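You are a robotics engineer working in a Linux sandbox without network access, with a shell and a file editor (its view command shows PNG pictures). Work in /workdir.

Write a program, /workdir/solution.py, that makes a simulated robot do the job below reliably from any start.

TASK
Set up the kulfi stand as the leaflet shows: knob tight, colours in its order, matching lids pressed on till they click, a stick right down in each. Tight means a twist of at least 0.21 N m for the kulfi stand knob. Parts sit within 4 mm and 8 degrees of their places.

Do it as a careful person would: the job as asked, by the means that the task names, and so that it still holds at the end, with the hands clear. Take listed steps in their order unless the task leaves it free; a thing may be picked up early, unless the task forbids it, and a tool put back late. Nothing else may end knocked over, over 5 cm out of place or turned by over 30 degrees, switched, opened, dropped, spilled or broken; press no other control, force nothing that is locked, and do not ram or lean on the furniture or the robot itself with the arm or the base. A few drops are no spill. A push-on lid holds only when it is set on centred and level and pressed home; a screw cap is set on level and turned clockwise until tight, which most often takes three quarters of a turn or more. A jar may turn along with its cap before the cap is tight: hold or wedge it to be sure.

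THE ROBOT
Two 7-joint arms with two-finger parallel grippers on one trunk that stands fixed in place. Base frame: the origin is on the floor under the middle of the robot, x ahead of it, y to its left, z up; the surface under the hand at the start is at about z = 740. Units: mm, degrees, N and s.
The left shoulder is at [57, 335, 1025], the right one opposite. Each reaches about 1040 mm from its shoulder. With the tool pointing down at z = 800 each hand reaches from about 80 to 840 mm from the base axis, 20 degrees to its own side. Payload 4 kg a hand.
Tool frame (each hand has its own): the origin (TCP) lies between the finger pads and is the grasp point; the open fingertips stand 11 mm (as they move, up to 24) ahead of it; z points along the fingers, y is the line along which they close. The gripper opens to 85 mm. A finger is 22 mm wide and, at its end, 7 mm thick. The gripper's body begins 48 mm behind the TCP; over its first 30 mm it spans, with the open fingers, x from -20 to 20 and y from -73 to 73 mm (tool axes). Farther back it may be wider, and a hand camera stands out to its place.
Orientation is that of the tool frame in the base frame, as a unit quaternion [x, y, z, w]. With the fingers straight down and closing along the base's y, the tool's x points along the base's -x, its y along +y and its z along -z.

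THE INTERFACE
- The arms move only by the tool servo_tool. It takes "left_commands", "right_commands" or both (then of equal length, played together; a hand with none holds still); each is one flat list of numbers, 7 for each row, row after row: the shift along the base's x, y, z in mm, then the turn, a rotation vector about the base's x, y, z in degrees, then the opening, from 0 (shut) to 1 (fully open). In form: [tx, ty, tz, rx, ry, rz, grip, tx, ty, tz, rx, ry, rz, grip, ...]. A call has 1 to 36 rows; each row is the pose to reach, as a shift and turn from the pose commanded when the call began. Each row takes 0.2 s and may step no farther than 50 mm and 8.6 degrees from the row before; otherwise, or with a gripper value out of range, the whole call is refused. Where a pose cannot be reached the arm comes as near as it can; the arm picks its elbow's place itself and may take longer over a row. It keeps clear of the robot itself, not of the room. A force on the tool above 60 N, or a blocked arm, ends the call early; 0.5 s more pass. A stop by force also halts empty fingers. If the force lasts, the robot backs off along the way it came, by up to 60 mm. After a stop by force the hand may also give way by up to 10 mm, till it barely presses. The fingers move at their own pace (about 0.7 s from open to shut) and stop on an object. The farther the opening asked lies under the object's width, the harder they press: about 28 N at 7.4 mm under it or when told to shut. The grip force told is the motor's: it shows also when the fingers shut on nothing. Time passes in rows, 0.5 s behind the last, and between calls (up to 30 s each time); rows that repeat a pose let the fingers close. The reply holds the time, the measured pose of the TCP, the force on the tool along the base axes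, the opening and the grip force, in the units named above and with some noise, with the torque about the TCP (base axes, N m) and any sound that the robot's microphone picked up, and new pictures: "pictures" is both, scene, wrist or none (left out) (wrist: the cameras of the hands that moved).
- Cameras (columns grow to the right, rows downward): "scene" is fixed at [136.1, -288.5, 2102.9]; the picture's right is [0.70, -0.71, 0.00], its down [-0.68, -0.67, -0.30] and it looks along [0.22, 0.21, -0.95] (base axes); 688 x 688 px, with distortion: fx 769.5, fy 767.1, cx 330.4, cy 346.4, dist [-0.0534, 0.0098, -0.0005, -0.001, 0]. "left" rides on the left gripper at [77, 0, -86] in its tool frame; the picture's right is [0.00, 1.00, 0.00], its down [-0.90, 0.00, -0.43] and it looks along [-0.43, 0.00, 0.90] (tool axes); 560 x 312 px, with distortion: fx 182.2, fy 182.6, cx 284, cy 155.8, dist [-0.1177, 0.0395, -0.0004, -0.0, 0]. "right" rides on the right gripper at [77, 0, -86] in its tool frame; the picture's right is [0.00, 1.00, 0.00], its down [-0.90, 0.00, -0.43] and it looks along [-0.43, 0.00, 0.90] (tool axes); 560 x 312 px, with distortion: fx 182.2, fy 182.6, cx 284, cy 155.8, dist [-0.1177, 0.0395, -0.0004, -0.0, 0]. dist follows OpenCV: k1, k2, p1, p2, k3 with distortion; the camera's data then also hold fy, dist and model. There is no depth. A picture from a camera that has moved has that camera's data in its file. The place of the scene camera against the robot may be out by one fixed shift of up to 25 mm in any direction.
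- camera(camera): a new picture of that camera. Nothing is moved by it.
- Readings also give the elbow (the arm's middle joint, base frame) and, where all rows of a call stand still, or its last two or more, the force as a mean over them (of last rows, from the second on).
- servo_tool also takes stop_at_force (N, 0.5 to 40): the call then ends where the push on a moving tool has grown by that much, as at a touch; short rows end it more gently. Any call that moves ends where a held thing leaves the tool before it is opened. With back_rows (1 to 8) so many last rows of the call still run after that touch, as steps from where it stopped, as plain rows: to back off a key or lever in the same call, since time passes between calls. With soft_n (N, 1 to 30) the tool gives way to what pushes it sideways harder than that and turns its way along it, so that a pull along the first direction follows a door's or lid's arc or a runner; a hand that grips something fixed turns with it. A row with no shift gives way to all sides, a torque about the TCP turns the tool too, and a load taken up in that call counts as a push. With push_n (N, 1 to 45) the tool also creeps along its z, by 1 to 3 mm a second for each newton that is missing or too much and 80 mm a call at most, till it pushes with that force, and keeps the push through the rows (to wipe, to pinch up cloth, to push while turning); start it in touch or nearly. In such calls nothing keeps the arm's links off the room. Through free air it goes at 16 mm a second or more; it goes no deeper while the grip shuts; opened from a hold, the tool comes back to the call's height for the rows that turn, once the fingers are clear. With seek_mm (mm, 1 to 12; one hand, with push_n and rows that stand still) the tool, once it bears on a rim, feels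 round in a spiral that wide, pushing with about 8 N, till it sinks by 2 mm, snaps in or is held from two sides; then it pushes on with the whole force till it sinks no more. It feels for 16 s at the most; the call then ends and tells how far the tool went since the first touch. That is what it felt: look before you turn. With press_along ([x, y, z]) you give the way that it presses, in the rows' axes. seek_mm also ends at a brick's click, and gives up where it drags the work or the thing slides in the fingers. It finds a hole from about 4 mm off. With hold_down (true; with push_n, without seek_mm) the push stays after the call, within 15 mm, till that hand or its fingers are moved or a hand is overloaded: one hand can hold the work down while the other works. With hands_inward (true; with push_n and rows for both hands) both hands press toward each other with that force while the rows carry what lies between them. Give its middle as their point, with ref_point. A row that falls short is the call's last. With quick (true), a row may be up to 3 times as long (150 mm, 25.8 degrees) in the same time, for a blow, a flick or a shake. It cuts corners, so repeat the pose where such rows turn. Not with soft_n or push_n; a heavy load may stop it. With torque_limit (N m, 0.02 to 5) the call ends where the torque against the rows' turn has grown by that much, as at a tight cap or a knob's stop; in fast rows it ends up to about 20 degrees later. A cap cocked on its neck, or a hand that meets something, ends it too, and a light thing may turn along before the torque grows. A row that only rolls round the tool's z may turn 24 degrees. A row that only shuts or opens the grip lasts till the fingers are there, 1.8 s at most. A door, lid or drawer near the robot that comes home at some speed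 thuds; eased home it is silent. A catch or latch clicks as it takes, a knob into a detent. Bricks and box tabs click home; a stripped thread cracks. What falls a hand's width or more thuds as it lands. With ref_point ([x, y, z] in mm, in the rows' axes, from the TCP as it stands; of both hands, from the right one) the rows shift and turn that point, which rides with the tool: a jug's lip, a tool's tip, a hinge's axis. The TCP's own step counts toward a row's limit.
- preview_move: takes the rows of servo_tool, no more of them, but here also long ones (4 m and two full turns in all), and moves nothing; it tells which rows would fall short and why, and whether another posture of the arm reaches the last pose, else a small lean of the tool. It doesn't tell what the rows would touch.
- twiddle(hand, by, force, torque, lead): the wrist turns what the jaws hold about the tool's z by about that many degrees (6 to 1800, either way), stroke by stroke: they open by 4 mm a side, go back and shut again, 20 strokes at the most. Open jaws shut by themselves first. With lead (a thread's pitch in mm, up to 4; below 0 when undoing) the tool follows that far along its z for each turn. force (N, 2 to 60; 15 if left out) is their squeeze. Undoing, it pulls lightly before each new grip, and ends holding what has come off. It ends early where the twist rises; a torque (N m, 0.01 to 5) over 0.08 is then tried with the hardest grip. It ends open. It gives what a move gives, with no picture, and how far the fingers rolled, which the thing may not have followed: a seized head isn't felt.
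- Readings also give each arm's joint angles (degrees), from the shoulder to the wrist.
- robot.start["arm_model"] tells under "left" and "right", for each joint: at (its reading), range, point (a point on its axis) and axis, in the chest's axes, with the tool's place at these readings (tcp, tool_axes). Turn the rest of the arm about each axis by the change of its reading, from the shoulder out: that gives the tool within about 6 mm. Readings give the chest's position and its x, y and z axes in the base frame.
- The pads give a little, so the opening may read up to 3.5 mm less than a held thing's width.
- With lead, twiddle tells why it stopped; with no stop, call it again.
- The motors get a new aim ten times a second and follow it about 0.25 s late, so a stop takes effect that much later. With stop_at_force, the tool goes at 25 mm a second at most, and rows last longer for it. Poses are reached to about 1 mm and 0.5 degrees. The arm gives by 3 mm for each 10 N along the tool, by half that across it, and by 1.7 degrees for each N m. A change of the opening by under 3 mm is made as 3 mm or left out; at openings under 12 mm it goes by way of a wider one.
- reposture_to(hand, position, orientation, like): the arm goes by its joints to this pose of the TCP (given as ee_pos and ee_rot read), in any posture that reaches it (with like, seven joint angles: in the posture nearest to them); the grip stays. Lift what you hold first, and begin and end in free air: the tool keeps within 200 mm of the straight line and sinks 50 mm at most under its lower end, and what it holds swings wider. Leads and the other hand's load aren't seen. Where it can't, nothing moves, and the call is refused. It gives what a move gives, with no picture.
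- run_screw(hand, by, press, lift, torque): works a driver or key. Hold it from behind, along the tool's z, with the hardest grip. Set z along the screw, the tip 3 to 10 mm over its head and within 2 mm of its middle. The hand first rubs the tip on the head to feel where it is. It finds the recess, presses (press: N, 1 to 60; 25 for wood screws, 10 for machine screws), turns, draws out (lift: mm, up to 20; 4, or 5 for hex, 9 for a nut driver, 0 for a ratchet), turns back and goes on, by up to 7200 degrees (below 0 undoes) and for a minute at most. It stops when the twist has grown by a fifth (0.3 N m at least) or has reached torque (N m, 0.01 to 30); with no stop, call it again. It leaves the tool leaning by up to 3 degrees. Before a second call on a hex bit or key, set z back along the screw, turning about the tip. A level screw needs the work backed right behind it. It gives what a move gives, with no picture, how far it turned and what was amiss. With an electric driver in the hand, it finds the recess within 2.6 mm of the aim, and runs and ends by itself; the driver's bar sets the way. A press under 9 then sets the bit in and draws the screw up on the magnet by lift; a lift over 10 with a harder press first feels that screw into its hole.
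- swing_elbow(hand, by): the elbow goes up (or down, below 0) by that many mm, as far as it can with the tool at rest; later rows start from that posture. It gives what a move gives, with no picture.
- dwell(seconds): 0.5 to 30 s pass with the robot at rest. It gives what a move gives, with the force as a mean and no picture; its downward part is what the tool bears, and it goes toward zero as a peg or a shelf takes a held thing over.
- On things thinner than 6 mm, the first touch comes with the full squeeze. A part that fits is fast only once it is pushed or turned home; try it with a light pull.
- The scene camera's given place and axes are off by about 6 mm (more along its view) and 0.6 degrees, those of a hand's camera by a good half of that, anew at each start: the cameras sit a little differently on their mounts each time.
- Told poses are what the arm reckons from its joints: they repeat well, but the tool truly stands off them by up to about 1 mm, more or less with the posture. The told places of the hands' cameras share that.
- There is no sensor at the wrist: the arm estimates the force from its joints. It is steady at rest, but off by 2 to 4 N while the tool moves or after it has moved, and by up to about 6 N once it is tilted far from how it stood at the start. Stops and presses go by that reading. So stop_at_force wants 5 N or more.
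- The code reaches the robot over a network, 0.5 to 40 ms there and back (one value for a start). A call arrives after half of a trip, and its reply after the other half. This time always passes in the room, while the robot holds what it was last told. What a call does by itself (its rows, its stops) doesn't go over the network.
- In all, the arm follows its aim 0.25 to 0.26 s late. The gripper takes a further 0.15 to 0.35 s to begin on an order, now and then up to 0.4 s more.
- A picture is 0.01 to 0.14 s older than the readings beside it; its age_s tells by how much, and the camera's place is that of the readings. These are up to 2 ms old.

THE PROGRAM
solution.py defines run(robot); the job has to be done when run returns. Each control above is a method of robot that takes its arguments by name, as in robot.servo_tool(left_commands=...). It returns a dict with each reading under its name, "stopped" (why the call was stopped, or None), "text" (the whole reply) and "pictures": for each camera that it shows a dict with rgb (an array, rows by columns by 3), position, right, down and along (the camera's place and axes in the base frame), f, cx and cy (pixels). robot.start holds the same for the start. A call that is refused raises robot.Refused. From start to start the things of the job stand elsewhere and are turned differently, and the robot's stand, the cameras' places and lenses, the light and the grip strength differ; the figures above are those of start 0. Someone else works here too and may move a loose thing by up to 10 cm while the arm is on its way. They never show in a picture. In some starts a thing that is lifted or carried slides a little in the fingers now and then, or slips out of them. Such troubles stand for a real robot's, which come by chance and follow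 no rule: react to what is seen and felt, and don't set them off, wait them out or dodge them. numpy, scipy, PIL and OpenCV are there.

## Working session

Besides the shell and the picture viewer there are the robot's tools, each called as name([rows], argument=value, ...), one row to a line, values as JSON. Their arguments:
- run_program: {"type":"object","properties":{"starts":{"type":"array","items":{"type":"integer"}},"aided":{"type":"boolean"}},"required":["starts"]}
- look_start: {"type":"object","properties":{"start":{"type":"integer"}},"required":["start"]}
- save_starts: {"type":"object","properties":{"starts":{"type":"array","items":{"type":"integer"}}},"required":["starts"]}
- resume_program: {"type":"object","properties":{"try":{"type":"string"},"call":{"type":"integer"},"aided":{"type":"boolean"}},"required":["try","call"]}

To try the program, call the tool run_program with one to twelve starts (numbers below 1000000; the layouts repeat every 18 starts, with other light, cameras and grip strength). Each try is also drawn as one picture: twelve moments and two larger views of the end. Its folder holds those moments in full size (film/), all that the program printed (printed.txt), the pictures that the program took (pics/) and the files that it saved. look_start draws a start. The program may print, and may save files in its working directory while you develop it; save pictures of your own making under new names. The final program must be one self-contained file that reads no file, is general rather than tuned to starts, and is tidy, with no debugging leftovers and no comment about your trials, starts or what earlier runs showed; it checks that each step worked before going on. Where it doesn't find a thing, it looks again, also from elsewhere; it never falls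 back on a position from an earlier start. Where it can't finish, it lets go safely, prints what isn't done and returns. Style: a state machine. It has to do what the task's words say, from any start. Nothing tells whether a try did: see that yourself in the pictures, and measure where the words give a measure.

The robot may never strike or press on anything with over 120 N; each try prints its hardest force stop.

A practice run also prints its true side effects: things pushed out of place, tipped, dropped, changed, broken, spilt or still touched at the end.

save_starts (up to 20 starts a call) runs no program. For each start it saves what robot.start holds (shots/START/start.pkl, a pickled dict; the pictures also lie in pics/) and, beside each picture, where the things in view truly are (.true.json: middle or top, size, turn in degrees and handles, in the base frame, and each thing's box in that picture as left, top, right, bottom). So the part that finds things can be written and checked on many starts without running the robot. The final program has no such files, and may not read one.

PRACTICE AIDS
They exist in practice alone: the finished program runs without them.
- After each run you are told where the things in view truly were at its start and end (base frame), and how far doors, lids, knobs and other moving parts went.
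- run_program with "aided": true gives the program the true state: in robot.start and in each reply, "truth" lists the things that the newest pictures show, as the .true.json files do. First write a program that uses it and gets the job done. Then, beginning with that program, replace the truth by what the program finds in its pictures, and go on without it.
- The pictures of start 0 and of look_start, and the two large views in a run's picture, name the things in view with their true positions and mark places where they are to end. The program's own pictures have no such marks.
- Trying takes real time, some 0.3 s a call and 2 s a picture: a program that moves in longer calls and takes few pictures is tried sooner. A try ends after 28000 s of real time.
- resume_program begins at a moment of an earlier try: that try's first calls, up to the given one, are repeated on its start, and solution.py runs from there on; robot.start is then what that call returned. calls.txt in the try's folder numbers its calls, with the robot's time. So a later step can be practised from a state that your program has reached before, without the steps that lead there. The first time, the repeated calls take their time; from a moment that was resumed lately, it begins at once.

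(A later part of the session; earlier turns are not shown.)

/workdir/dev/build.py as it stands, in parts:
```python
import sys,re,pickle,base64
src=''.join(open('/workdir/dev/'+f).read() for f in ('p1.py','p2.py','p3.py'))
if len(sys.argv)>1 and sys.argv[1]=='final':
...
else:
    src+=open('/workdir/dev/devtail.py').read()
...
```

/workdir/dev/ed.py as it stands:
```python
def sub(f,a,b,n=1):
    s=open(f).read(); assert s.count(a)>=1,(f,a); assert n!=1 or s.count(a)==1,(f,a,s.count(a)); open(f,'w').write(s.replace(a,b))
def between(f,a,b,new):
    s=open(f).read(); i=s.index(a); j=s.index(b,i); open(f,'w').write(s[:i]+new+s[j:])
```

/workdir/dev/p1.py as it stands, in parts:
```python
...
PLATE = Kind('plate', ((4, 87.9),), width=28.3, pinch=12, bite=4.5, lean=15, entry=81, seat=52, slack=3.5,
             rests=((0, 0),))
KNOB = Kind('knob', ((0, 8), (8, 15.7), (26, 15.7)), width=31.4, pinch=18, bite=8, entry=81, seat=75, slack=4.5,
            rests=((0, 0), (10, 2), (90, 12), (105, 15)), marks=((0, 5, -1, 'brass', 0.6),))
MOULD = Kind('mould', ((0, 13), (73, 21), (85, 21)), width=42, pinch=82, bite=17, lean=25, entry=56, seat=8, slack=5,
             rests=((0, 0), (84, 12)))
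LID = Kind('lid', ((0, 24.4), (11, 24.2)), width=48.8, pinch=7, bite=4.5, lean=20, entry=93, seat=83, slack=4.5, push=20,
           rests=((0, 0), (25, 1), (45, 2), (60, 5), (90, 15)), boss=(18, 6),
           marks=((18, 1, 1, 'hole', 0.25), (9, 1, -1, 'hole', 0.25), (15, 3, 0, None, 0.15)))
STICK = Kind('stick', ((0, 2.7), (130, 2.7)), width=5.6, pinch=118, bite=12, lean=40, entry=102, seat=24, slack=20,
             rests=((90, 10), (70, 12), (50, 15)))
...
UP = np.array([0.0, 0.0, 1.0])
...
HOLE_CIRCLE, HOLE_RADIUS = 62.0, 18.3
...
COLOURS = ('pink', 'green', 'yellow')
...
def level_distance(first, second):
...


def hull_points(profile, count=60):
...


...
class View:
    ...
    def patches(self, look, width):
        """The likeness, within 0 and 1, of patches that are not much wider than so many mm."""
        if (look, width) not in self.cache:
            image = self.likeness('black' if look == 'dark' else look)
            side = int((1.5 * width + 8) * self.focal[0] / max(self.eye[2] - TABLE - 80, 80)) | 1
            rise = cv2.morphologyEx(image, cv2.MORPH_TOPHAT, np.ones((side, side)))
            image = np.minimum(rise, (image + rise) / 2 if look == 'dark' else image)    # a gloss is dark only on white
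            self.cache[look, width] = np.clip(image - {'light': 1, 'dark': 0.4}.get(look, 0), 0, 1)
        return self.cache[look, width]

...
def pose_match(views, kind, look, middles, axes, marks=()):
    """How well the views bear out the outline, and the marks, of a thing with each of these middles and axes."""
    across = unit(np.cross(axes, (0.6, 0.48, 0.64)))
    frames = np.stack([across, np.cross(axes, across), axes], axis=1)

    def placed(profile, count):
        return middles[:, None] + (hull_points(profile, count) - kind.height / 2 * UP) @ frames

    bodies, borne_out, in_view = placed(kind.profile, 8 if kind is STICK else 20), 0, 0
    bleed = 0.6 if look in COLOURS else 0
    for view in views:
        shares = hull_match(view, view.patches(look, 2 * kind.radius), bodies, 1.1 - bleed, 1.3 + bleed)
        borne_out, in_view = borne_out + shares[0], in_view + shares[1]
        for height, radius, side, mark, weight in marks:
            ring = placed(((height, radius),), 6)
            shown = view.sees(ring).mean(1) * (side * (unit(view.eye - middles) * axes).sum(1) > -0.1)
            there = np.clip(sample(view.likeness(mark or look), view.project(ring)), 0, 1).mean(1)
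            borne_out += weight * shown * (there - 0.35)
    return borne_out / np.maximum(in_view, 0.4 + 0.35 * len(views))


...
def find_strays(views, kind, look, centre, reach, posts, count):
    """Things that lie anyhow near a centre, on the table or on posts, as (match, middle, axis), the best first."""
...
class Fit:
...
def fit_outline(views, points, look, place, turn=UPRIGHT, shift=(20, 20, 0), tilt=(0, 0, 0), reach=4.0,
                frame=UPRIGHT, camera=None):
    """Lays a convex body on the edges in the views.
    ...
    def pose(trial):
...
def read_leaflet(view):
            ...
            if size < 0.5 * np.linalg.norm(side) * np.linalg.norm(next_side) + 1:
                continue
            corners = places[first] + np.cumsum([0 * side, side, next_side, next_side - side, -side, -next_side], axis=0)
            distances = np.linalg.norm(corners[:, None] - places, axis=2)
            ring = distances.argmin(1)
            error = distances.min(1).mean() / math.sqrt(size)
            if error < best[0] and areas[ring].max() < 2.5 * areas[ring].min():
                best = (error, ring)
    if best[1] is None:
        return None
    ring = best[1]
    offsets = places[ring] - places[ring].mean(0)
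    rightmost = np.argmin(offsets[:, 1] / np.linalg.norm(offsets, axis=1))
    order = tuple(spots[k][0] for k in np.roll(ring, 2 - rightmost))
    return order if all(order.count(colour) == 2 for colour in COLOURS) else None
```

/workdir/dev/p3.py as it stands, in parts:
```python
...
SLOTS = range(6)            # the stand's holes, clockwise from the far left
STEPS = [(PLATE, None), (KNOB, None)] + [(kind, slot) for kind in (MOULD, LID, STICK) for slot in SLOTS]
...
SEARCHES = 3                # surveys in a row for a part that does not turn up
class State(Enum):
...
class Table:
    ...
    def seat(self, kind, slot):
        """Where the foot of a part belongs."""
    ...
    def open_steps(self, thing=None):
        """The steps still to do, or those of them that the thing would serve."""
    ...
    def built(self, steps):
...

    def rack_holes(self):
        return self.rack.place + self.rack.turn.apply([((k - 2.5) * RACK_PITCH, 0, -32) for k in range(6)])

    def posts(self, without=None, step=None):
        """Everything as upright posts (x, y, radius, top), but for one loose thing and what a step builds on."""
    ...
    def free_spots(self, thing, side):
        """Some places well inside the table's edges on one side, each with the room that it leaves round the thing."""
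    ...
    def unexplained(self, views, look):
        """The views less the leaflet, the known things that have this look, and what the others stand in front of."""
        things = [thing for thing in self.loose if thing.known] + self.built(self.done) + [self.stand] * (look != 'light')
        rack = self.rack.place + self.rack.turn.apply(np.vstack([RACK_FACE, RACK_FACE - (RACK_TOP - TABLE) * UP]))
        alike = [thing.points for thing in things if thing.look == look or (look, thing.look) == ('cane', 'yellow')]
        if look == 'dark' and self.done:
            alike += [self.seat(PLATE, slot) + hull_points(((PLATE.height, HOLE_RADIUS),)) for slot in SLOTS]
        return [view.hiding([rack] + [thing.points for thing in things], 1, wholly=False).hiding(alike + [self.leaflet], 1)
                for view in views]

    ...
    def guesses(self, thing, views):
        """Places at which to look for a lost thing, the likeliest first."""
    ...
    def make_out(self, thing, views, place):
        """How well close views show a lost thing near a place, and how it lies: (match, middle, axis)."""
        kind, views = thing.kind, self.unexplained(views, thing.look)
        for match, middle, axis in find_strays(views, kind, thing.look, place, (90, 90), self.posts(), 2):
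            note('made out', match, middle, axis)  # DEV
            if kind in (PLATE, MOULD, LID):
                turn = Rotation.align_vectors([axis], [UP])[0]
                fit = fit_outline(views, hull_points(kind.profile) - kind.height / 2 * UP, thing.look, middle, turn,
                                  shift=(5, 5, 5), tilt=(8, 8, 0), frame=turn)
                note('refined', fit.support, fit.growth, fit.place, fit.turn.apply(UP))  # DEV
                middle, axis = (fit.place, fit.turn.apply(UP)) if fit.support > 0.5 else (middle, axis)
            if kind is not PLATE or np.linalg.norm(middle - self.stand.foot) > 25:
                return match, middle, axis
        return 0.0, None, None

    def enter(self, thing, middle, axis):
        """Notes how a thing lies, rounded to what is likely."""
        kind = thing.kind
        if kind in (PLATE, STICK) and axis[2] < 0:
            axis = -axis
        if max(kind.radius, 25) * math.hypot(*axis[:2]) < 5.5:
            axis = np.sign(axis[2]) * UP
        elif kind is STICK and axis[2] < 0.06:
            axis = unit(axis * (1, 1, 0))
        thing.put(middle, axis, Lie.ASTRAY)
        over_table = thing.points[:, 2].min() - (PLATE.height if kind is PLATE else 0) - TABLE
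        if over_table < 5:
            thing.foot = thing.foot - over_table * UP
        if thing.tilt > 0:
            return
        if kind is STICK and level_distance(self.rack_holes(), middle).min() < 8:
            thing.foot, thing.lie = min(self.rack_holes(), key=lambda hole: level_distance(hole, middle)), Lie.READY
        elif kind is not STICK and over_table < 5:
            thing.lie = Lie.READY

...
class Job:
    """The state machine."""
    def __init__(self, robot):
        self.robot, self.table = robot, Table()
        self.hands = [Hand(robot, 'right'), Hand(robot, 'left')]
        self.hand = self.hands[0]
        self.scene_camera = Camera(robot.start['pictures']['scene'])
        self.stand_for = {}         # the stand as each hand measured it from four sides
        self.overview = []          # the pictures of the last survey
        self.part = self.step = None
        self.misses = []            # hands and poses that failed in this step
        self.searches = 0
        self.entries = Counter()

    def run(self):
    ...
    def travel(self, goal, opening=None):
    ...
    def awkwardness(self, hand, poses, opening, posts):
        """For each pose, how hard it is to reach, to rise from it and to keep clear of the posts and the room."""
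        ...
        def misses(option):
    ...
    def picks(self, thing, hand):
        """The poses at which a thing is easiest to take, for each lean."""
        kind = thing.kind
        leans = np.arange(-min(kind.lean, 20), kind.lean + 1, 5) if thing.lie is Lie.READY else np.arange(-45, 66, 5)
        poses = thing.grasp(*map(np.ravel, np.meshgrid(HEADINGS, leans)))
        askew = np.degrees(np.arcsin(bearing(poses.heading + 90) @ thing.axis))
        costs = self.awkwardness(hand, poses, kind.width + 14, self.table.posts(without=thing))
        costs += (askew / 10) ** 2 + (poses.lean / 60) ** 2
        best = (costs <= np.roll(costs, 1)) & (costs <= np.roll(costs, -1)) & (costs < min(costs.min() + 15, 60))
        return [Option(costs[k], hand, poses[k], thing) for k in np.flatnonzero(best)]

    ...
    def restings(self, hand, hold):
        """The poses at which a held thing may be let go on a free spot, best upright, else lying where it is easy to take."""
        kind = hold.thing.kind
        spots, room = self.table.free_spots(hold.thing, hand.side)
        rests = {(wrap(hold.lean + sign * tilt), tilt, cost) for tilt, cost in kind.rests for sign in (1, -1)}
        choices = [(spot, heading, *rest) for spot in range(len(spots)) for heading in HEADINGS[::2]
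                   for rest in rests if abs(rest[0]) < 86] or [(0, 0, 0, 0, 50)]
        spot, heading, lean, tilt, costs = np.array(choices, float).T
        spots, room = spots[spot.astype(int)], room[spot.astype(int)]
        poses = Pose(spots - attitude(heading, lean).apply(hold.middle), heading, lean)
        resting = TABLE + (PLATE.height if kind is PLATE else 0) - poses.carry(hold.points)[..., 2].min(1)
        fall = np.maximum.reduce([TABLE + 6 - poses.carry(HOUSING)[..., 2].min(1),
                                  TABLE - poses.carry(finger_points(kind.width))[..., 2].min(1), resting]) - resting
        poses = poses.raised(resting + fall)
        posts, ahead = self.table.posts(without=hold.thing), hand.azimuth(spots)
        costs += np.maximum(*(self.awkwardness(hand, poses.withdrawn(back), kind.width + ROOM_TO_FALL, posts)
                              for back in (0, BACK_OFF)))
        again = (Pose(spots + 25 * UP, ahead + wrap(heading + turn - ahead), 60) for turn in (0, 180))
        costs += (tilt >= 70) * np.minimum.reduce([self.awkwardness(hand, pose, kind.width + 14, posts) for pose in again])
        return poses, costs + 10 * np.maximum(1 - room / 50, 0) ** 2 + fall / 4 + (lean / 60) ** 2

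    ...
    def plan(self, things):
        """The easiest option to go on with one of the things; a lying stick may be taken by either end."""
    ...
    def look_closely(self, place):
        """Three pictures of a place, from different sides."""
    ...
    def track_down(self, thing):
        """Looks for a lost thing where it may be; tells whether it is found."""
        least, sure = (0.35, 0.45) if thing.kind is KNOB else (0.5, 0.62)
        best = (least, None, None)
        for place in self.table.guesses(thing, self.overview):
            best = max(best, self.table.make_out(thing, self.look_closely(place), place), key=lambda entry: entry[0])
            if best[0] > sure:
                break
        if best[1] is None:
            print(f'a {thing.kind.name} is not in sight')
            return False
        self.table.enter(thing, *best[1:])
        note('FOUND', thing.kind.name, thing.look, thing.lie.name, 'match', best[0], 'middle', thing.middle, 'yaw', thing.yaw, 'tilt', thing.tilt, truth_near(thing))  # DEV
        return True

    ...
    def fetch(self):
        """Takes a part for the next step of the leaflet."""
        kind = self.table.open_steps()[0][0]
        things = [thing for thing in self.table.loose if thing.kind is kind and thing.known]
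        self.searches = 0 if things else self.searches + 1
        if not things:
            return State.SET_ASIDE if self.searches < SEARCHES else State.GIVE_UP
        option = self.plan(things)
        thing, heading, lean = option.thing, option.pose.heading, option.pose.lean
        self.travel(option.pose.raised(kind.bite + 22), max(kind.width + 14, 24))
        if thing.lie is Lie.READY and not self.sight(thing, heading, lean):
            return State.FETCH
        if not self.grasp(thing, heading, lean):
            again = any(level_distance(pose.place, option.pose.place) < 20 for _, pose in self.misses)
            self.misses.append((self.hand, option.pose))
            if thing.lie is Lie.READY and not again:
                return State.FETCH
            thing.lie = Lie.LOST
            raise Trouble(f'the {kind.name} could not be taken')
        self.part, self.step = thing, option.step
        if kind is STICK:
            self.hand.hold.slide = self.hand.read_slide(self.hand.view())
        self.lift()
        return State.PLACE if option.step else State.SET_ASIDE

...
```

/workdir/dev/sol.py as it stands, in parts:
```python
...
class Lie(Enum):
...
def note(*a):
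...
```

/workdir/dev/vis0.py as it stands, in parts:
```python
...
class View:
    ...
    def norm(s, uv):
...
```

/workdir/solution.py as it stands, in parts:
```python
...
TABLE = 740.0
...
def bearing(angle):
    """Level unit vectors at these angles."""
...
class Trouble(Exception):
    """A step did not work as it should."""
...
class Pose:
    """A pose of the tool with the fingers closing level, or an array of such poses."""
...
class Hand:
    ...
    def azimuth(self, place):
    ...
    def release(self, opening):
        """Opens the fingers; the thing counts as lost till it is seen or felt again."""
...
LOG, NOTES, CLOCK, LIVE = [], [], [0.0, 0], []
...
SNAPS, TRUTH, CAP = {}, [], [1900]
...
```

View /workdir/v/a.png

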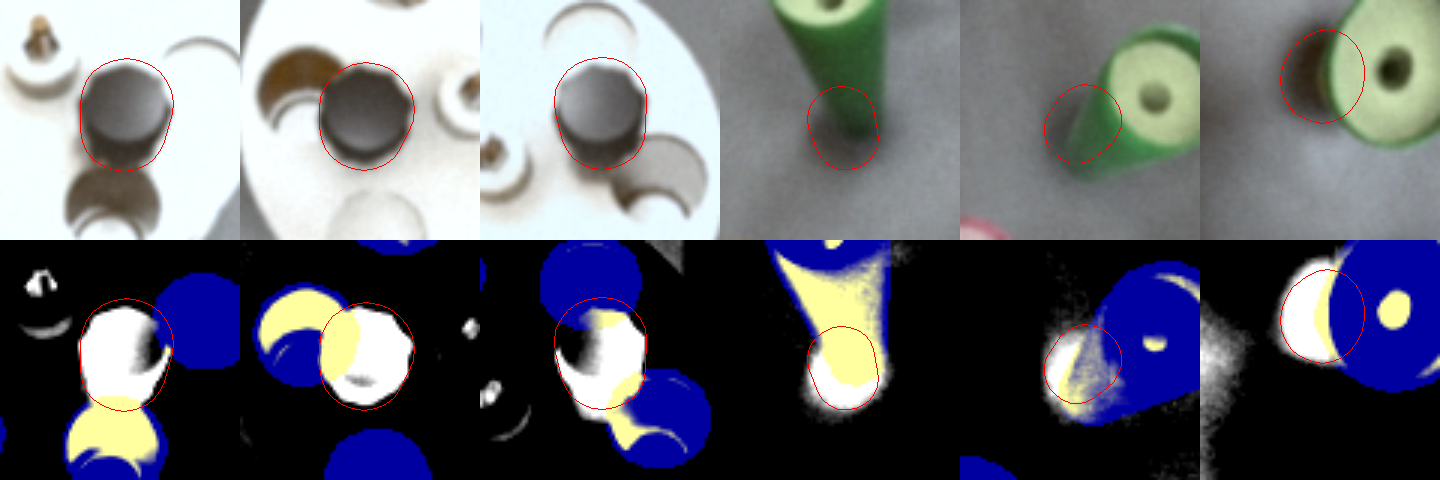

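```bash
cd /workdir/dev; python - <<'EOF'
from ed import *
sub('p1.py','''    bleed = 0.6 if look in COLOURS else 0
''','''    bleed = 0.6 if look in COLOURS else -0.9 if look == 'dark' else 0     # pixels by which it looks too wide
''')
sub('p3.py','''        if look == 'dark' and self.done:
            alike += [self.seat(PLATE, slot) + hull_points(((PLATE.height, HOLE_RADIUS),)) for slot in SLOTS]
''','''        if look == 'dark':      # so are the plate's holes and the moulds' shadows
            alike += [self.seat(PLATE, slot) + hull_points(((PLATE.height, HOLE_RADIUS),)) for slot in SLOTS if self.done]
            alike += [thing.foot + hull_points(((0, 22),)) for thing in things if thing.kind is MOULD]
''')
EOF
python build.py; OMP_NUM_THREADS=1 python h2.py knob | grep knob | cut -c1-150; grep -l "knob dark" ../runs/0*/notes.txt >/dev/null; grep -h "FOUND knob" ../runs/0*/notes.txt | cut -c1-170 | head -20
```

```text
1988 lines
2/36 #72 knob dark [0.81] [495. -33. 804.] z804 tilt 0 guess [0] TRUE d [ 0. -1. -2.] tilt 4 5s
2/36 #109 knob dark [0.54] [596. 278. 753.] z753 tilt 0 guess [0] TRUE d [-0.  1. -2.] tilt 89 5s
2/36 #147 knob dark [0.57] [639. 219. 753.] z753 tilt 0 guess [0] TRUE d [-1. -0.  0.] tilt 0 5s
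2/37 #133 knob dark [0.76, 0.27, 0.1, 0.32] [537.  51. 806.] z806 tilt 0 guess [0] TRUE d [ 1.  1. -3.] tilt 0 9s
2/37 #249 knob dark [0.28, 0.1, 0.3, 0.21] 9s
2/37 #312 knob dark [0.3, 0.31, 0.09, 0.22] 9s
2/37 #384 knob dark [0.31, 0.1, 0.31, 0.29] 9s
2/37 #502 knob dark [0.41, 0.4, 0.26, 0.28] [ 456. -681.  756.] z756 tilt 90 guess [] 9s
2/37 #566 knob dark [0.39, 0.32, 0.27, 0.27] [ 519. -680.  756.] z756 tilt 90 guess [] 9s
2/37 #627 knob dark [0.36, 0.32, 0.22, 0.22] [ 560. -681.  756.] z756 tilt 90 guess [0] 9s
2/37 #684 knob dark [0.28, 0.33, 0.2, 0.21] 9s
2/37 #769 knob dark [0.38, 0.36, 0.21, 0.24] [ 351. -470.  756.] z756 tilt 90 guess [] 9s
2/39 #93 knob dark [0.4, 0.38, 0.36, 0.34] [ 533. -164.  774.] z774 tilt 90 guess [] 9s
2/39 #192 knob dark [0.34, 0.33, 0.32, 0.41] [257. 130. 753.] z753 tilt 0 guess [1] 10s
2/39 #333 knob dark [0.31, 0.3, 0.3, 0.33] 10s
2/39 #483 knob dark [0.34, 0.39, 0.32, 0.4] [ 527. -184.  756.] z756 tilt 90 guess [2] 10s
2/39 #560 knob dark [0.32, 0.31, 0.34, 0.31] 9s
 132.7 #81 FOUND knob dark ASTRAY match 0.51 middle [494.47 -33.28 809.71] yaw 39.15 tilt 90.00 TRUE [495.0, -32.0, 806.0] tilt 4 d [-0.5 -1.3  3.7]
 205.2 #120 FOUND knob dark ASTRAY match 0.66 middle [596.51 276.16 755.7 ] yaw 74.62 tilt 90.00 TRUE [596.0, 277.0, 755.0] tilt 89 d [ 0.5 -0.8  0.7]
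 276.2 #156 FOUND knob dark READY match 0.56 middle [639.86 218.88 753.  ] yaw 0.00 tilt 0.00 TRUE [640.0, 219.0, 753.0] tilt 0 d [-0.1 -0.1  0. ]
 351.6 #228 FOUND knob dark ASTRAY match 0.35 middle [291.89 141.36 885.57] yaw -51.06 tilt 90.00 TRUE [536.0, 50.0, 809.0] tilt 0 d [-244.1   91.4   76.6]
 456.7 #292 FOUND knob dark ASTRAY match 0.39 middle [518.87 216.36 755.7 ] yaw -178.57 tilt 90.00 TRUE [536.0, 50.0, 809.0] tilt 0 d [-17.1 166.4 -53.3]
 586.0 #364 FOUND knob dark ASTRAY match 0.35 middle [449.18 244.86 879.58] yaw 0.00 tilt 0.00 TRUE [536.0, 50.0, 809.0] tilt 0 d [-86.8 194.9  70.6]
 787.6 #482 FOUND knob dark ASTRAY match 0.40 middle [ 364.9  -660.18  768.67] yaw 138.70 tilt 90.00 TRUE [536.0, 50.0, 809.0] tilt 0 d [-171.1 -710.2  -40.3]
 891.0 #544 FOUND knob dark ASTRAY match 0.40 middle [ 457.18 -682.21  755.7 ] yaw 95.99 tilt 90.00 TRUE [536.0, 50.0, 809.0] tilt 0 d [ -78.8 -732.2  -53.3]
 984.9 #607 FOUND knob dark ASTRAY match 0.37 middle [ 521.56 -682.07  755.7 ] yaw 94.42 tilt 90.00 TRUE [536.0, 50.0, 809.0] tilt 0 d [ -14.4 -732.1  -53.3]
1068.0 #664 FOUND knob dark ASTRAY match 0.37 middle [ 338.95 -474.29  837.87] yaw 0.00 tilt 0.00 TRUE [536.0, 50.0, 809.0] tilt 0 d [-197.  -524.3   28.9]
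1195.9 #749 FOUND knob dark ASTRAY match 0.53 middle [ 323.84 -379.67  851.9 ] yaw 0.00 tilt 0.00 TRUE [536.0, 50.0, 809.0] tilt 0 d [-212.2 -429.7   42.9]
 245.4 #150 FOUND knob dark ASTRAY match 0.42 middle [234.48 -62.81 863.  ] yaw 0.00 tilt 0.00 
 530.4 #312 FOUND knob dark ASTRAY match 0.43 middle [475.29 327.99 755.7 ] yaw 109.32 tilt 90.00 
 669.8 #389 FOUND knob dark ASTRAY match 0.36 middle [474.12 323.24 753.  ] yaw -180.00 tilt 180.00 
 811.5 #463 FOUND knob dark ASTRAY match 0.37 middle [248.88 -52.56 790.92] yaw 0.00 tilt 0.00 
 938.3 #536 FOUND knob dark ASTRAY match 0.39 middle [253.57 108.67 755.7 ] yaw -90.31 tilt 90.00 
```

```bash
cd /workdir/dev; python - <<'EOF'
from ed import *
sub('p1.py','''    bleed = 0.6 if look in COLOURS else -0.9 if look == 'dark' else 0     # pixels by which it looks too wide
''','''    bleed = 0.6 if look in COLOURS else 0     # pixels by which it looks too wide
''')
sub('p1.py','''            image = np.minimum(rise, (image + rise) / 2 if look == 'dark' else image)    # a gloss is dark only on white
''','''            if look == 'dark':      # against white, it loses a rim to the glare, but its gloss shows
                image, rise = (np.where(rise - image > 1.5, cv2.dilate(part, None), part) for part in ((image + rise) / 2, rise))
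            image = np.minimum(image, rise)
''')
between('p3.py','''        kind, views = thing.kind, self.unexplained(views, thing.look)
        for match, middle, axis in find_strays''','''    def enter(self''','''        kind, views, found = thing.kind, self.unexplained(views, thing.look), [(0.0, None, None)]
        for match, middle, axis in find_strays(views, kind, thing.look, place, (90, 90), self.posts(), 2):
            note('made out', match, middle, axis)  # DEV
            if kind in (PLATE, MOULD, LID):
                turn = Rotation.align_vectors([axis], [UP])[0]
                fit = fit_outline(views, hull_points(kind.profile) - kind.height / 2 * UP, thing.look, middle, turn,
                                  shift=(5, 5, 5), tilt=(8, 8, 0), frame=turn)
                note('refined', fit.support, fit.growth, fit.place, fit.turn.apply(UP))  # DEV
                middle, axis = (fit.place, fit.turn.apply(UP)) if fit.support > 0.5 else (middle, axis)
            if kind is STICK and abs(axis[2]) > 0.98 and level_distance(self.rack_holes(), middle).min() < 8:
                match += 0.25       # it shows poorly against the rack
            if kind is not PLATE or np.linalg.norm(middle - self.stand.foot) > 25:
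                found.append((match, middle, axis))
        return max(found, key=lambda entry: entry[0])

''')
between('p3.py','''        least, sure = (0.35, 0.45)''','''        if best[1] is None:''','''        least = {KNOB: 0.45, STICK: 0.57}.get(thing.kind, 0.5)
        best = (least, None, None)
        for place in self.table.guesses(thing, self.overview):
            found = self.table.make_out(thing, self.look_closely(place), place)
            if 0.8 > found[0] > least - 0.1 and np.linalg.norm(found[1] - place) > 45:
                found = self.table.make_out(thing, self.look_closely(found[1]), found[1])
            best = max(best, found, key=lambda entry: entry[0])
            if best[0] > least + 0.1:
                break
''')
between('p3.py','''        """Takes a part for the next step of the leaflet."""''','''        option = self.plan(things)''','''        """Takes a part for the next step of the leaflet, or one that has to go aside."""
        table = self.table
        kind = table.open_steps()[0][0]
        if kind is KNOB and self.searches and not self.uncovered and table.lacks(KNOB):
            self.uncovered = True       # it may have fallen through a hole
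            table.take_back((PLATE, None))
        things = ([thing for thing in table.loose if thing.lie is Lie.ASTRAY and thing.kind not in (kind, STICK)]
                  or [thing for thing in table.loose if thing.kind is kind and thing.known])
        self.searches = 0 if things else self.searches + 1
        if not things:
            return State.SET_ASIDE if self.searches < SEARCHES else State.GIVE_UP
''')
sub('p3.py','''        thing, heading, lean = option.thing, option.pose.heading, option.pose.lean
''','''        thing, kind, heading, lean = option.thing, option.thing.kind, option.pose.heading, option.pose.lean
''')
sub('p3.py','''        self.searches = 0
        self.entries''','''        self.searches = 0
        self.uncovered = False      # whether the plate was taken off to look for the knob
        self.entries''')
sub('p3.py','''    def rack_holes(self):''','''    def lacks(self, kind):
        return not any(thing.kind is kind and thing.known for thing in self.loose)

    def take_back(self, step):
        """Counts what a step has set as a part that has to go aside."""
        self.done.remove(step)
        self.loose += [replace(thing, lie=Lie.ASTRAY) for thing in self.built([step])]

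    def rack_holes(self):''')
EOF
python build.py; OMP_NUM_THREADS=1 python h2.py knob | grep knob | cut -c1-150 | head -5
```

```text
2009 lines
2/36 #72 knob dark [0.77] [496. -34. 804.] z804 tilt 0 guess [0] TRUE d [ 1. -2. -2.] tilt 4 6s
2/36 #109 knob dark [0.68] [596. 276. 756.] z756 tilt 90 guess [0] TRUE d [ 0. -1.  1.] tilt 89 6s
2/36 #147 knob dark [0.56] [640. 219. 753.] z753 tilt 0 guess [0] TRUE d [-0.  0.  0.] tilt 0 6s
2/37 #133 knob dark [0.82, 0.27, 0.08, 0.34] [537.  50. 806.] z806 tilt 0 guess [0] TRUE d [ 1.  0. -3.] tilt 0 10s
2/37 #249 knob dark [0.29, 0.32, 0.3, 0.2] 10s
```

```bash
cd /workdir/dev; python - <<'EOF'
from ed import *
sub('p3.py','''        if kind is KNOB and self.searches and not self.uncovered and table.lacks(KNOB):
            self.uncovered = True       # it may have fallen through a hole
''','''        if kind is KNOB and not self.uncovered and table.covers_knob(unless_seen=self.searches > 0):
            self.uncovered = True
''')
sub('p3.py','''    def lacks(self, kind):
        return not any(thing.kind is kind and thing.known for thing in self.loose)
''','''    def covers_knob(self, unless_seen):
        """Whether the knob has fallen through the plate; if it is lost, the answer is as given."""
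        knob = next(thing for thing in self.loose if thing.kind is KNOB)
        under = level_distance(knob.middle, self.stand.foot) < 80 and knob.middle[2] < TABLE + PLATE.seat
        return under if knob.known else unless_seen
''')
EOF
cat > x5.py <<'EOF'


RNG, COUNT = [], Counter()
CAP[0] = 1500
_lift = Job.lift


def lift(self):
    _lift(self)
    if not RNG: RNG.append(np.random.default_rng(int(self.robot.start['pictures']['scene']['rgb'].astype(int).sum()) % 100000))
    rng, hand, table = RNG[0], self.hand, self.table
    kind = hand.hold.thing.kind
    if self.step is None or kind is PLATE: return
    COUNT[kind.name] += 1
    self.entries.clear(); self.misses.clear()
    if kind is KNOB and COUNT['knob'] >= 4 or CLOCK[0] > 750:
        STEPS.sort(key=lambda s: s[0] is not LID)
    if kind is KNOB and rng.random() < 0.35:
        at = table.stand.foot + rng.uniform(35, 75) * bearing(rng.uniform(0, 360))
        goal = Pose(at * (1, 1, 0) + 875 * UP, hand.azimuth(at), 0)
    else:
        at = table.free_spots(hand.hold.thing, hand.side)[0][rng.integers(3)]
        lean = rng.uniform(0, 75) if kind is KNOB else rng.uniform(60, 85)
        goal = Pose(at * (1, 1, 0) + rng.uniform(850, 900) * UP, hand.azimuth(at) + rng.choice((-60, 60)), lean)
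    self.travel(goal)
    note('INJECT drop', kind.name, goal)
    hand.release(85)
    raise Trouble('injected drop')


Job.lift = lift
EOF
python build.py; cat x5.py >> ../solution.py; python u1.py 2>&1 | tail -12
```

```text
2012 lines
['lan plate light READY to None cost 2.01 left lean 0 heading -20.00 from [541. 195. 740.] holdlean 0.00', 'ift [ 0.  0. 98.]'] 0.2s
Traceback (most recent call last):
  File "/workdir/dev/u1.py", line 40, in <module>
    p=job.easiest_pose(*job.seatings(h,h.hold,job.step,h.pose.heading)); job.travel(p); h.follow(p); job.let_go(9)
                                                                                                     ^^^^^^^^^^
AttributeError: 'Job' object has no attribute 'let_go'
```

```bash
cd /workdir/dev; sed -i 's/job.let_go(9)/h.release(h.hold.thing.kind.width+9)/; s/job.let_go(14)/h.release(h.hold.thing.kind.width+30)/' u1.py; python u1.py 2>&1 | tail -22 | cut -c1-230
```

```text
['lan mould pink ASTRAY to ASIDE cost -3.61 left lean -40 heading 90.00 from [400.   357.72 753.56] holdlean 44.23', 'ift [ 68.94  57.85 102.  ]'] 1.8s
     side mould Pose(place=array([617.58, 184.19, 826.23]), heading=np.float64(-60.0), lean=np.float64(44.23211110208587)) tilt 0.00 -> [620.  180.  778.5] 2.019454698080083e-15
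--- lid (400, -270, 752.5) (0, 0, -1)
['lan lid pink ASTRAY to ASIDE cost 5.63 left lean -40 heading 50.00 from [ 400. -270.  758.] holdlean 140.00', 'ift [ 63.5   53.29 102.  ]'] 3.8s
     side lid Pose(place=array([603.02, 177.11, 774.69]), heading=np.float64(-100.0), lean=np.float64(80.0)) tilt 60.00 -> [600.   160.   767.96] 60.00000000000001
--- lid (400, -270, 752.5) (0.3, 0.1, -0.95)
['lan lid pink ASTRAY to ASIDE cost 2.13 left lean 55 heading -130.00 from [ 398.35 -270.55  758.97] holdlean -109.17', 'ift [ 61.67  51.75 101.89]'] 4.2s
     side lid Pose(place=array([506.7 , 271.61, 775.43]), heading=np.float64(60.0), lean=np.float64(-49.16550655234448)) tilt -60.00 -> [500.   260.   759.87] 60.00000000000001
--- knob (380, -50, 753) (0, 0, -1)
['lan knob dark ASTRAY to ASIDE cost 6.14 left lean -35 heading 0.00 from [380. -50. 766.] holdlean 145.00', 'ift [ 25.19  43.64 102.  ]'] 5.2s
     side knob Pose(place=array([642.7 , 444.7 , 764.92]), heading=np.float64(100.0), lean=np.float64(55.0)) tilt 90.00 -> [640.  460.  751.7] 90.00000000000001
Traceback (most recent call last):
  File "/workdir/dev/u1.py", line 51, in <module>
    o=go(rob,job,[th])
  File "/workdir/dev/u1.py", line 32, in go
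    t=time.time(); o=job.plan(things); t=time.time()-t; rob.w=o.thing.kind.width
                     ~~~~~~~~^^^^^^^^
  File "/workdir/dev/sol.py", line 1459, in plan
    best = self.easiest(options)
  File "/workdir/dev/sol.py", line 1396, in easiest
    raise Trouble('no pose is within reach')
sol.Trouble: no pose is within reach
```

```bash
cd /workdir/dev; sed -n 44,60p u1.py | cut -c1-400
```

```text
        rob,job,T=mk()
        if kind is not KNOB: T.done={s for s in STEPS if (PLATE,KNOB,MOULD,LID,STICK).index(s[0])<(PLATE,KNOB,MOULD,LID,STICK).index(kind)}
        T.loose=[x for x in T.loose if any((x.kind,x.look)==(s[0],T.look(*s)) for s in T.open_steps())]
        th=[x for x in T.loose if (x.kind,x.look)==(kind,look)][0]; print('---',kind.name,mid,axis)
        for n in range(3):
            T.enter(th,np.array(mid,float),unit(np.array(axis,float)))
            if th.lie is Lie.READY: break
            o=go(rob,job,[th])
            if o.step: break
            job.set_aside(); print('    ',[n[11:] for n in NOTES if 'aside ' in n][0],'->',th.middle,th.tilt); NOTES.clear()
            mid,axis=th.middle,th.axis
            if kind is LID and th.tilt<70: break
```

```bash
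cd /workdir/dev; sed -n 1,43p u1.py | cut -c1-420; python u1.py 2>&1 | grep -E "^---|side" | cut -c1-200
```

```text
import pickle,time
from sol import *
class Fake:
    class Refused(Exception): pass
    def __init__(s,k):
        s.start=pickle.load(open('/workdir/shots/%d/start.pkl'%k,'rb')); s.r=dict(s.start)
    def preview_move(s,**kw): return {'text':'ok'}
    def servo_tool(s,**kw):
        for h in('left','right'):
            if h+'_commands' in kw:
                rows=np.array(kw[h+'_commands']).reshape(-1,7); assert len(rows)<=36
                prev=np.zeros(7)
                for row in rows:
                    assert np.linalg.norm(row[:3]-prev[:3])<=50.01
                    a=np.degrees((Rotation.from_rotvec(row[3:6],degrees=True)*Rotation.from_rotvec(prev[3:6],degrees=True).inv()).magnitude()); assert a<8.6 or (np.abs(row[3:5]).max()<1e-6 and a<24),a
                    prev=row
                s.r=dict(s.r); s.r[h+'_ee_pos']=np.add(s.r[h+'_ee_pos'],row[:3]); s.r[h+'_ee_rot']=(Rotation.from_rotvec(row[3:6],degrees=True)*Rotation.from_quat(s.r[h+'_ee_rot'])).as_quat()
                if row[6]>0: s.r[h+'_gripper_width']=row[6]*85
                else: s.r[h+'_gripper_width']=s.w
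        s.r['stopped']=None; return s.r
    def reposture_to(s,hand,position,orientation,like):
        s.r=dict(s.r); s.r[hand+'_ee_pos']=position; s.r[hand+'_ee_rot']=orientation; return s.r
def mk():
    rob=Fake(0); job=Job(rob); job.unfold(); T=job.table
    T.stand=Thing(STAND,'light',np.array([540,-43,740.]),30); T.order=('pink','green','yellow')*2
    T.rack=Fit(np.array([632,-354,780.]),yawed(62),1,0); T.leaflet=np.array([780,0,740.])+LEAFLET_FACE
    T.loose=[Thing(STICK,'cane',h) for h in T.rack_holes()]+[Thing(PLATE,'light',np.array([541,195,740.])),Thing(KNOB,'dark',np.array([391,-119,740.]))]
    T.loose+=[Thing(MOULD,c,np.array([*p,740.])) for c,p in zip(T.order,[(279,263),(452,352),(352,271),(395,140),(320,168),(353,32)])]
    T.loose+=[Thing(LID,c,np.array([*p,740.])) for c,p in zip(T.order,[(300,-280),(350,-200),(450,-170),(420,-350),(480,-260),(350,-400)])]
    return rob,job,T
def go(rob,job,things):
    t=time.time(); o=job.plan(things); t=time.time()-t; rob.w=o.thing.kind.width
    job.travel(o.pose.raised(30),o.thing.kind.width+14); assert job.grasp(o.thing,o.pose.heading,o.pose.lean); job.lift()
    job.part,job.step=o.thing,o.step
    print([n[11:] for n in NOTES if 'plan' in n or 'lift' in n],'%.1fs'%t); NOTES.clear(); return o
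if __name__=='__main__':
    rob,job,T=mk()
    while T.open_steps():
        k=T.open_steps()[0][0]; o=go(rob,job,[x for x in T.loose if x.kind is k]); h=job.hand
        p=job.easiest_pose(*job.seatings(h,h.hold,job.step,h.pose.heading)); job.travel(p); h.follow(p); h.release(h.hold.thing.kind.width+9)
        assert np.linalg.norm(o.thing.foot-T.seat(*o.step))<0.5,(o.thing.foot,T.seat(*o.step)); job.complete()
    for kind,look,mid,axis in [(MOULD,'pink',(480,300,758),(0.99,0,0.1)),(MOULD,'pink',(480,300,758),(-0.99,0,0.1)),(MOULD,'pink',(400,400,758),(0,0.99,0.1)),(LID,'pink',(400,-270,752.5),(0,0,-1)),(LID,'pink',(400,-270,752.5),(0.3,0.1,-0.95)),
        (KNOB,'dark',(380,-50,753),(0,0,-1)),(KNOB,'dark',(380,-50,755.7),(1,0,0)),(STICK,'cane',(520,-420,742.7),(1,0,0)),(STICK,'cane',(520,-420,742.7),(0,1,0)),(STICK,'cane',(720,-420,742.7),(1,-0.2,0)),(STICK,'cane',(450,-250,742.7),(1,0.2,0))]:
--- mould (480, 300, 758) (0.99, 0, 0.1)
     side mould Pose(place=array([615.92, 176.58, 825.88]), heading=np.float64(40.0), lean=np.float64(49.23211110208587)) tilt 0.00 -> [620.  180.  778.5] 2.6435949760444853e-15
--- mould (480, 300, 758) (-0.99, 0, 0.1)
     side mould Pose(place=array([ 460.93, -454.73,  824.22]), heading=np.float64(80.0), lean=np.float64(-67.48835202956626)) tilt 0.00 -> [ 460.  -460.   778.5] 5.199736135217847e-15
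--- mould (400, 400, 758) (0, 0.99, 0.1)
     side mould Pose(place=array([617.58, 184.19, 826.23]), heading=np.float64(-60.0), lean=np.float64(44.23211110208587)) tilt 0.00 -> [620.  180.  778.5] 2.019454698080083e-15
--- lid (400, -270, 752.5) (0, 0, -1)
     side lid Pose(place=array([603.02, 177.11, 774.69]), heading=np.float64(-100.0), lean=np.float64(80.0)) tilt 60.00 -> [600.   160.   767.96] 60.00000000000001
--- lid (400, -270, 752.5) (0.3, 0.1, -0.95)
     side lid Pose(place=array([506.7 , 271.61, 775.43]), heading=np.float64(60.0), lean=np.float64(-49.16550655234448)) tilt -60.00 -> [500.   260.   759.87] 60.00000000000001
--- knob (380, -50, 753) (0, 0, -1)
     side knob Pose(place=array([642.7 , 444.7 , 764.92]), heading=np.float64(100.0), lean=np.float64(55.0)) tilt 90.00 -> [640.  460.  751.7] 90.00000000000001
```

```bash
cd /workdir/dev; python - <<'EOF'
from ed import *
sub('p3.py','np.arcsin(bearing(poses.heading + 90) @ thing.axis)','np.arcsin(np.clip(bearing(poses.heading + 90) @ thing.axis, -1, 1))')
EOF
python build.py; python u1.py 2>&1 | tail -22 | sed 's/np.float64//g; s/Pose(place=array//' | cut -c1-170; cat x5.py >> ../solution.py
```

```text
2012 lines
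--- knob (380, -50, 753) (0, 0, -1)
['lan knob dark ASTRAY to ASIDE cost 6.14 left lean -35 heading 0.00 from [380. -50. 766.] holdlean 145.00', 'ift [ 25.19  43.64 102.  ]'] 4.9s
     side knob ([642.7 , 444.7 , 764.92]), heading=(100.0), lean=(55.0)) tilt 90.00 -> [640.  460.  751.7] 90.00000000000001
['lan knob dark ASTRAY to ASIDE cost -3.06 left lean -30 heading 100.00 from [642.26 447.2  755.7 ] holdlean 60.00', 'ift [  0.   0. 102.]'] 2.9s
     side knob ([617.58, 366.29, 766.04]), heading=(80.0), lean=(60.00000000000003)) tilt 0.00 -> [620. 380. 749.] 1.545745773588923e-14
--- knob (380, -50, 755.7) (1, 0, 0)
['lan knob dark ASTRAY to ASIDE cost -6.90 right lean -40 heading 0.00 from [367.  -50.  755.7] holdlean 50.00', 'ift [  0.   0. 102.]'] 4.6s
     side knob ([ 633.84, -149.33,  768.34]), heading=(-60.0), lean=(50.0)) tilt 0.00 -> [ 640. -160.  749.] 2.0998302382600548e-14
--- stick (520, -420, 742.7) (1, 0, 0)
['lan stick cane ASTRAY to ASIDE cost 9.53 right lean 0 heading 0.00 from [ 585.  -420.   742.7] holdlean -90.00', 'ift [ 23.     0.   147.21]'] 1.5s
     side stick ([ 417.45, -341.08,  831.22]), heading=(-40.0), lean=(-40.0)) tilt -50.00 -> [ 440.   -360.    779.85] 50.00000000000002
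['lan stick cane ASTRAY to 4 cost -2.17 right lean -45 heading 120.00 from [ 478.14 -392.01  742.07] holdlean 3.24', 'ift [ 85.72   0.   104.68]'] 6.1s
--- stick (520, -420, 742.7) (0, 1, 0)
['lan stick cane ASTRAY to 5 cost 1.95 left lean 55 heading -90.00 from [ 520.  -485.   742.7] holdlean -35.00', 'ift [  0.   0. 107.]'] 6.7s
--- stick (720, -420, 742.7) (1, -0.2, 0)
['lan stick cane ASTRAY to ASIDE cost 10.36 right lean 20 heading -10.00 from [ 656.26 -407.25  742.7 ] holdlean 110.00', 'ift [  0.   0. 107.]'] 2.3s
     side stick ([ 464.27, -397.97,  767.32]), heading=(60.0), lean=(20.0)) tilt 90.00 -> [ 440.  -440.   743.7] 90.0
['lan stick cane ASTRAY to 2 cost 3.88 right lean 65 heading -120.00 from [ 407.5  -496.29  742.7 ] holdlean -25.00', 'ift [ 17.58   0.   107.  ]'] 6.4s
--- stick (450, -250, 742.7) (1, 0.2, 0)
['lan stick cane ASTRAY to ASIDE cost 8.50 left lean 20 heading 0.00 from [ 386.26 -262.75  742.7 ] holdlean 110.00', 'ift [  0.   0. 107.]'] 4.1s
     side stick ([628.43, 307.79, 767.32]), heading=(80.0), lean=(20.0)) tilt 90.00 -> [620.  260.  743.7] 90.00000000000001
['lan stick cane ASTRAY to 4 cost -0.59 left lean 65 heading -90.00 from [608.71 195.99 742.7 ] holdlean -25.00', 'ift [  0.   0. 107.]'] 7.4s
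```

```bash
cd /workdir/dev; python - <<'EOF'
from ed import *
sub('p3.py','''        costs += (tilt >= 70) * np.minimum.reduce([self.awkwardness(hand, pose, kind.width + 14, posts) for pose in again])
''','''        lying = tilt > (45 if kind is STICK else 80)
        costs += lying * np.minimum.reduce([self.awkwardness(hand, pose, kind.width + 14, posts) for pose in again])
''')
EOF
python build.py; cat x5.py >> ../solution.py
```

```text
2013 lines
```

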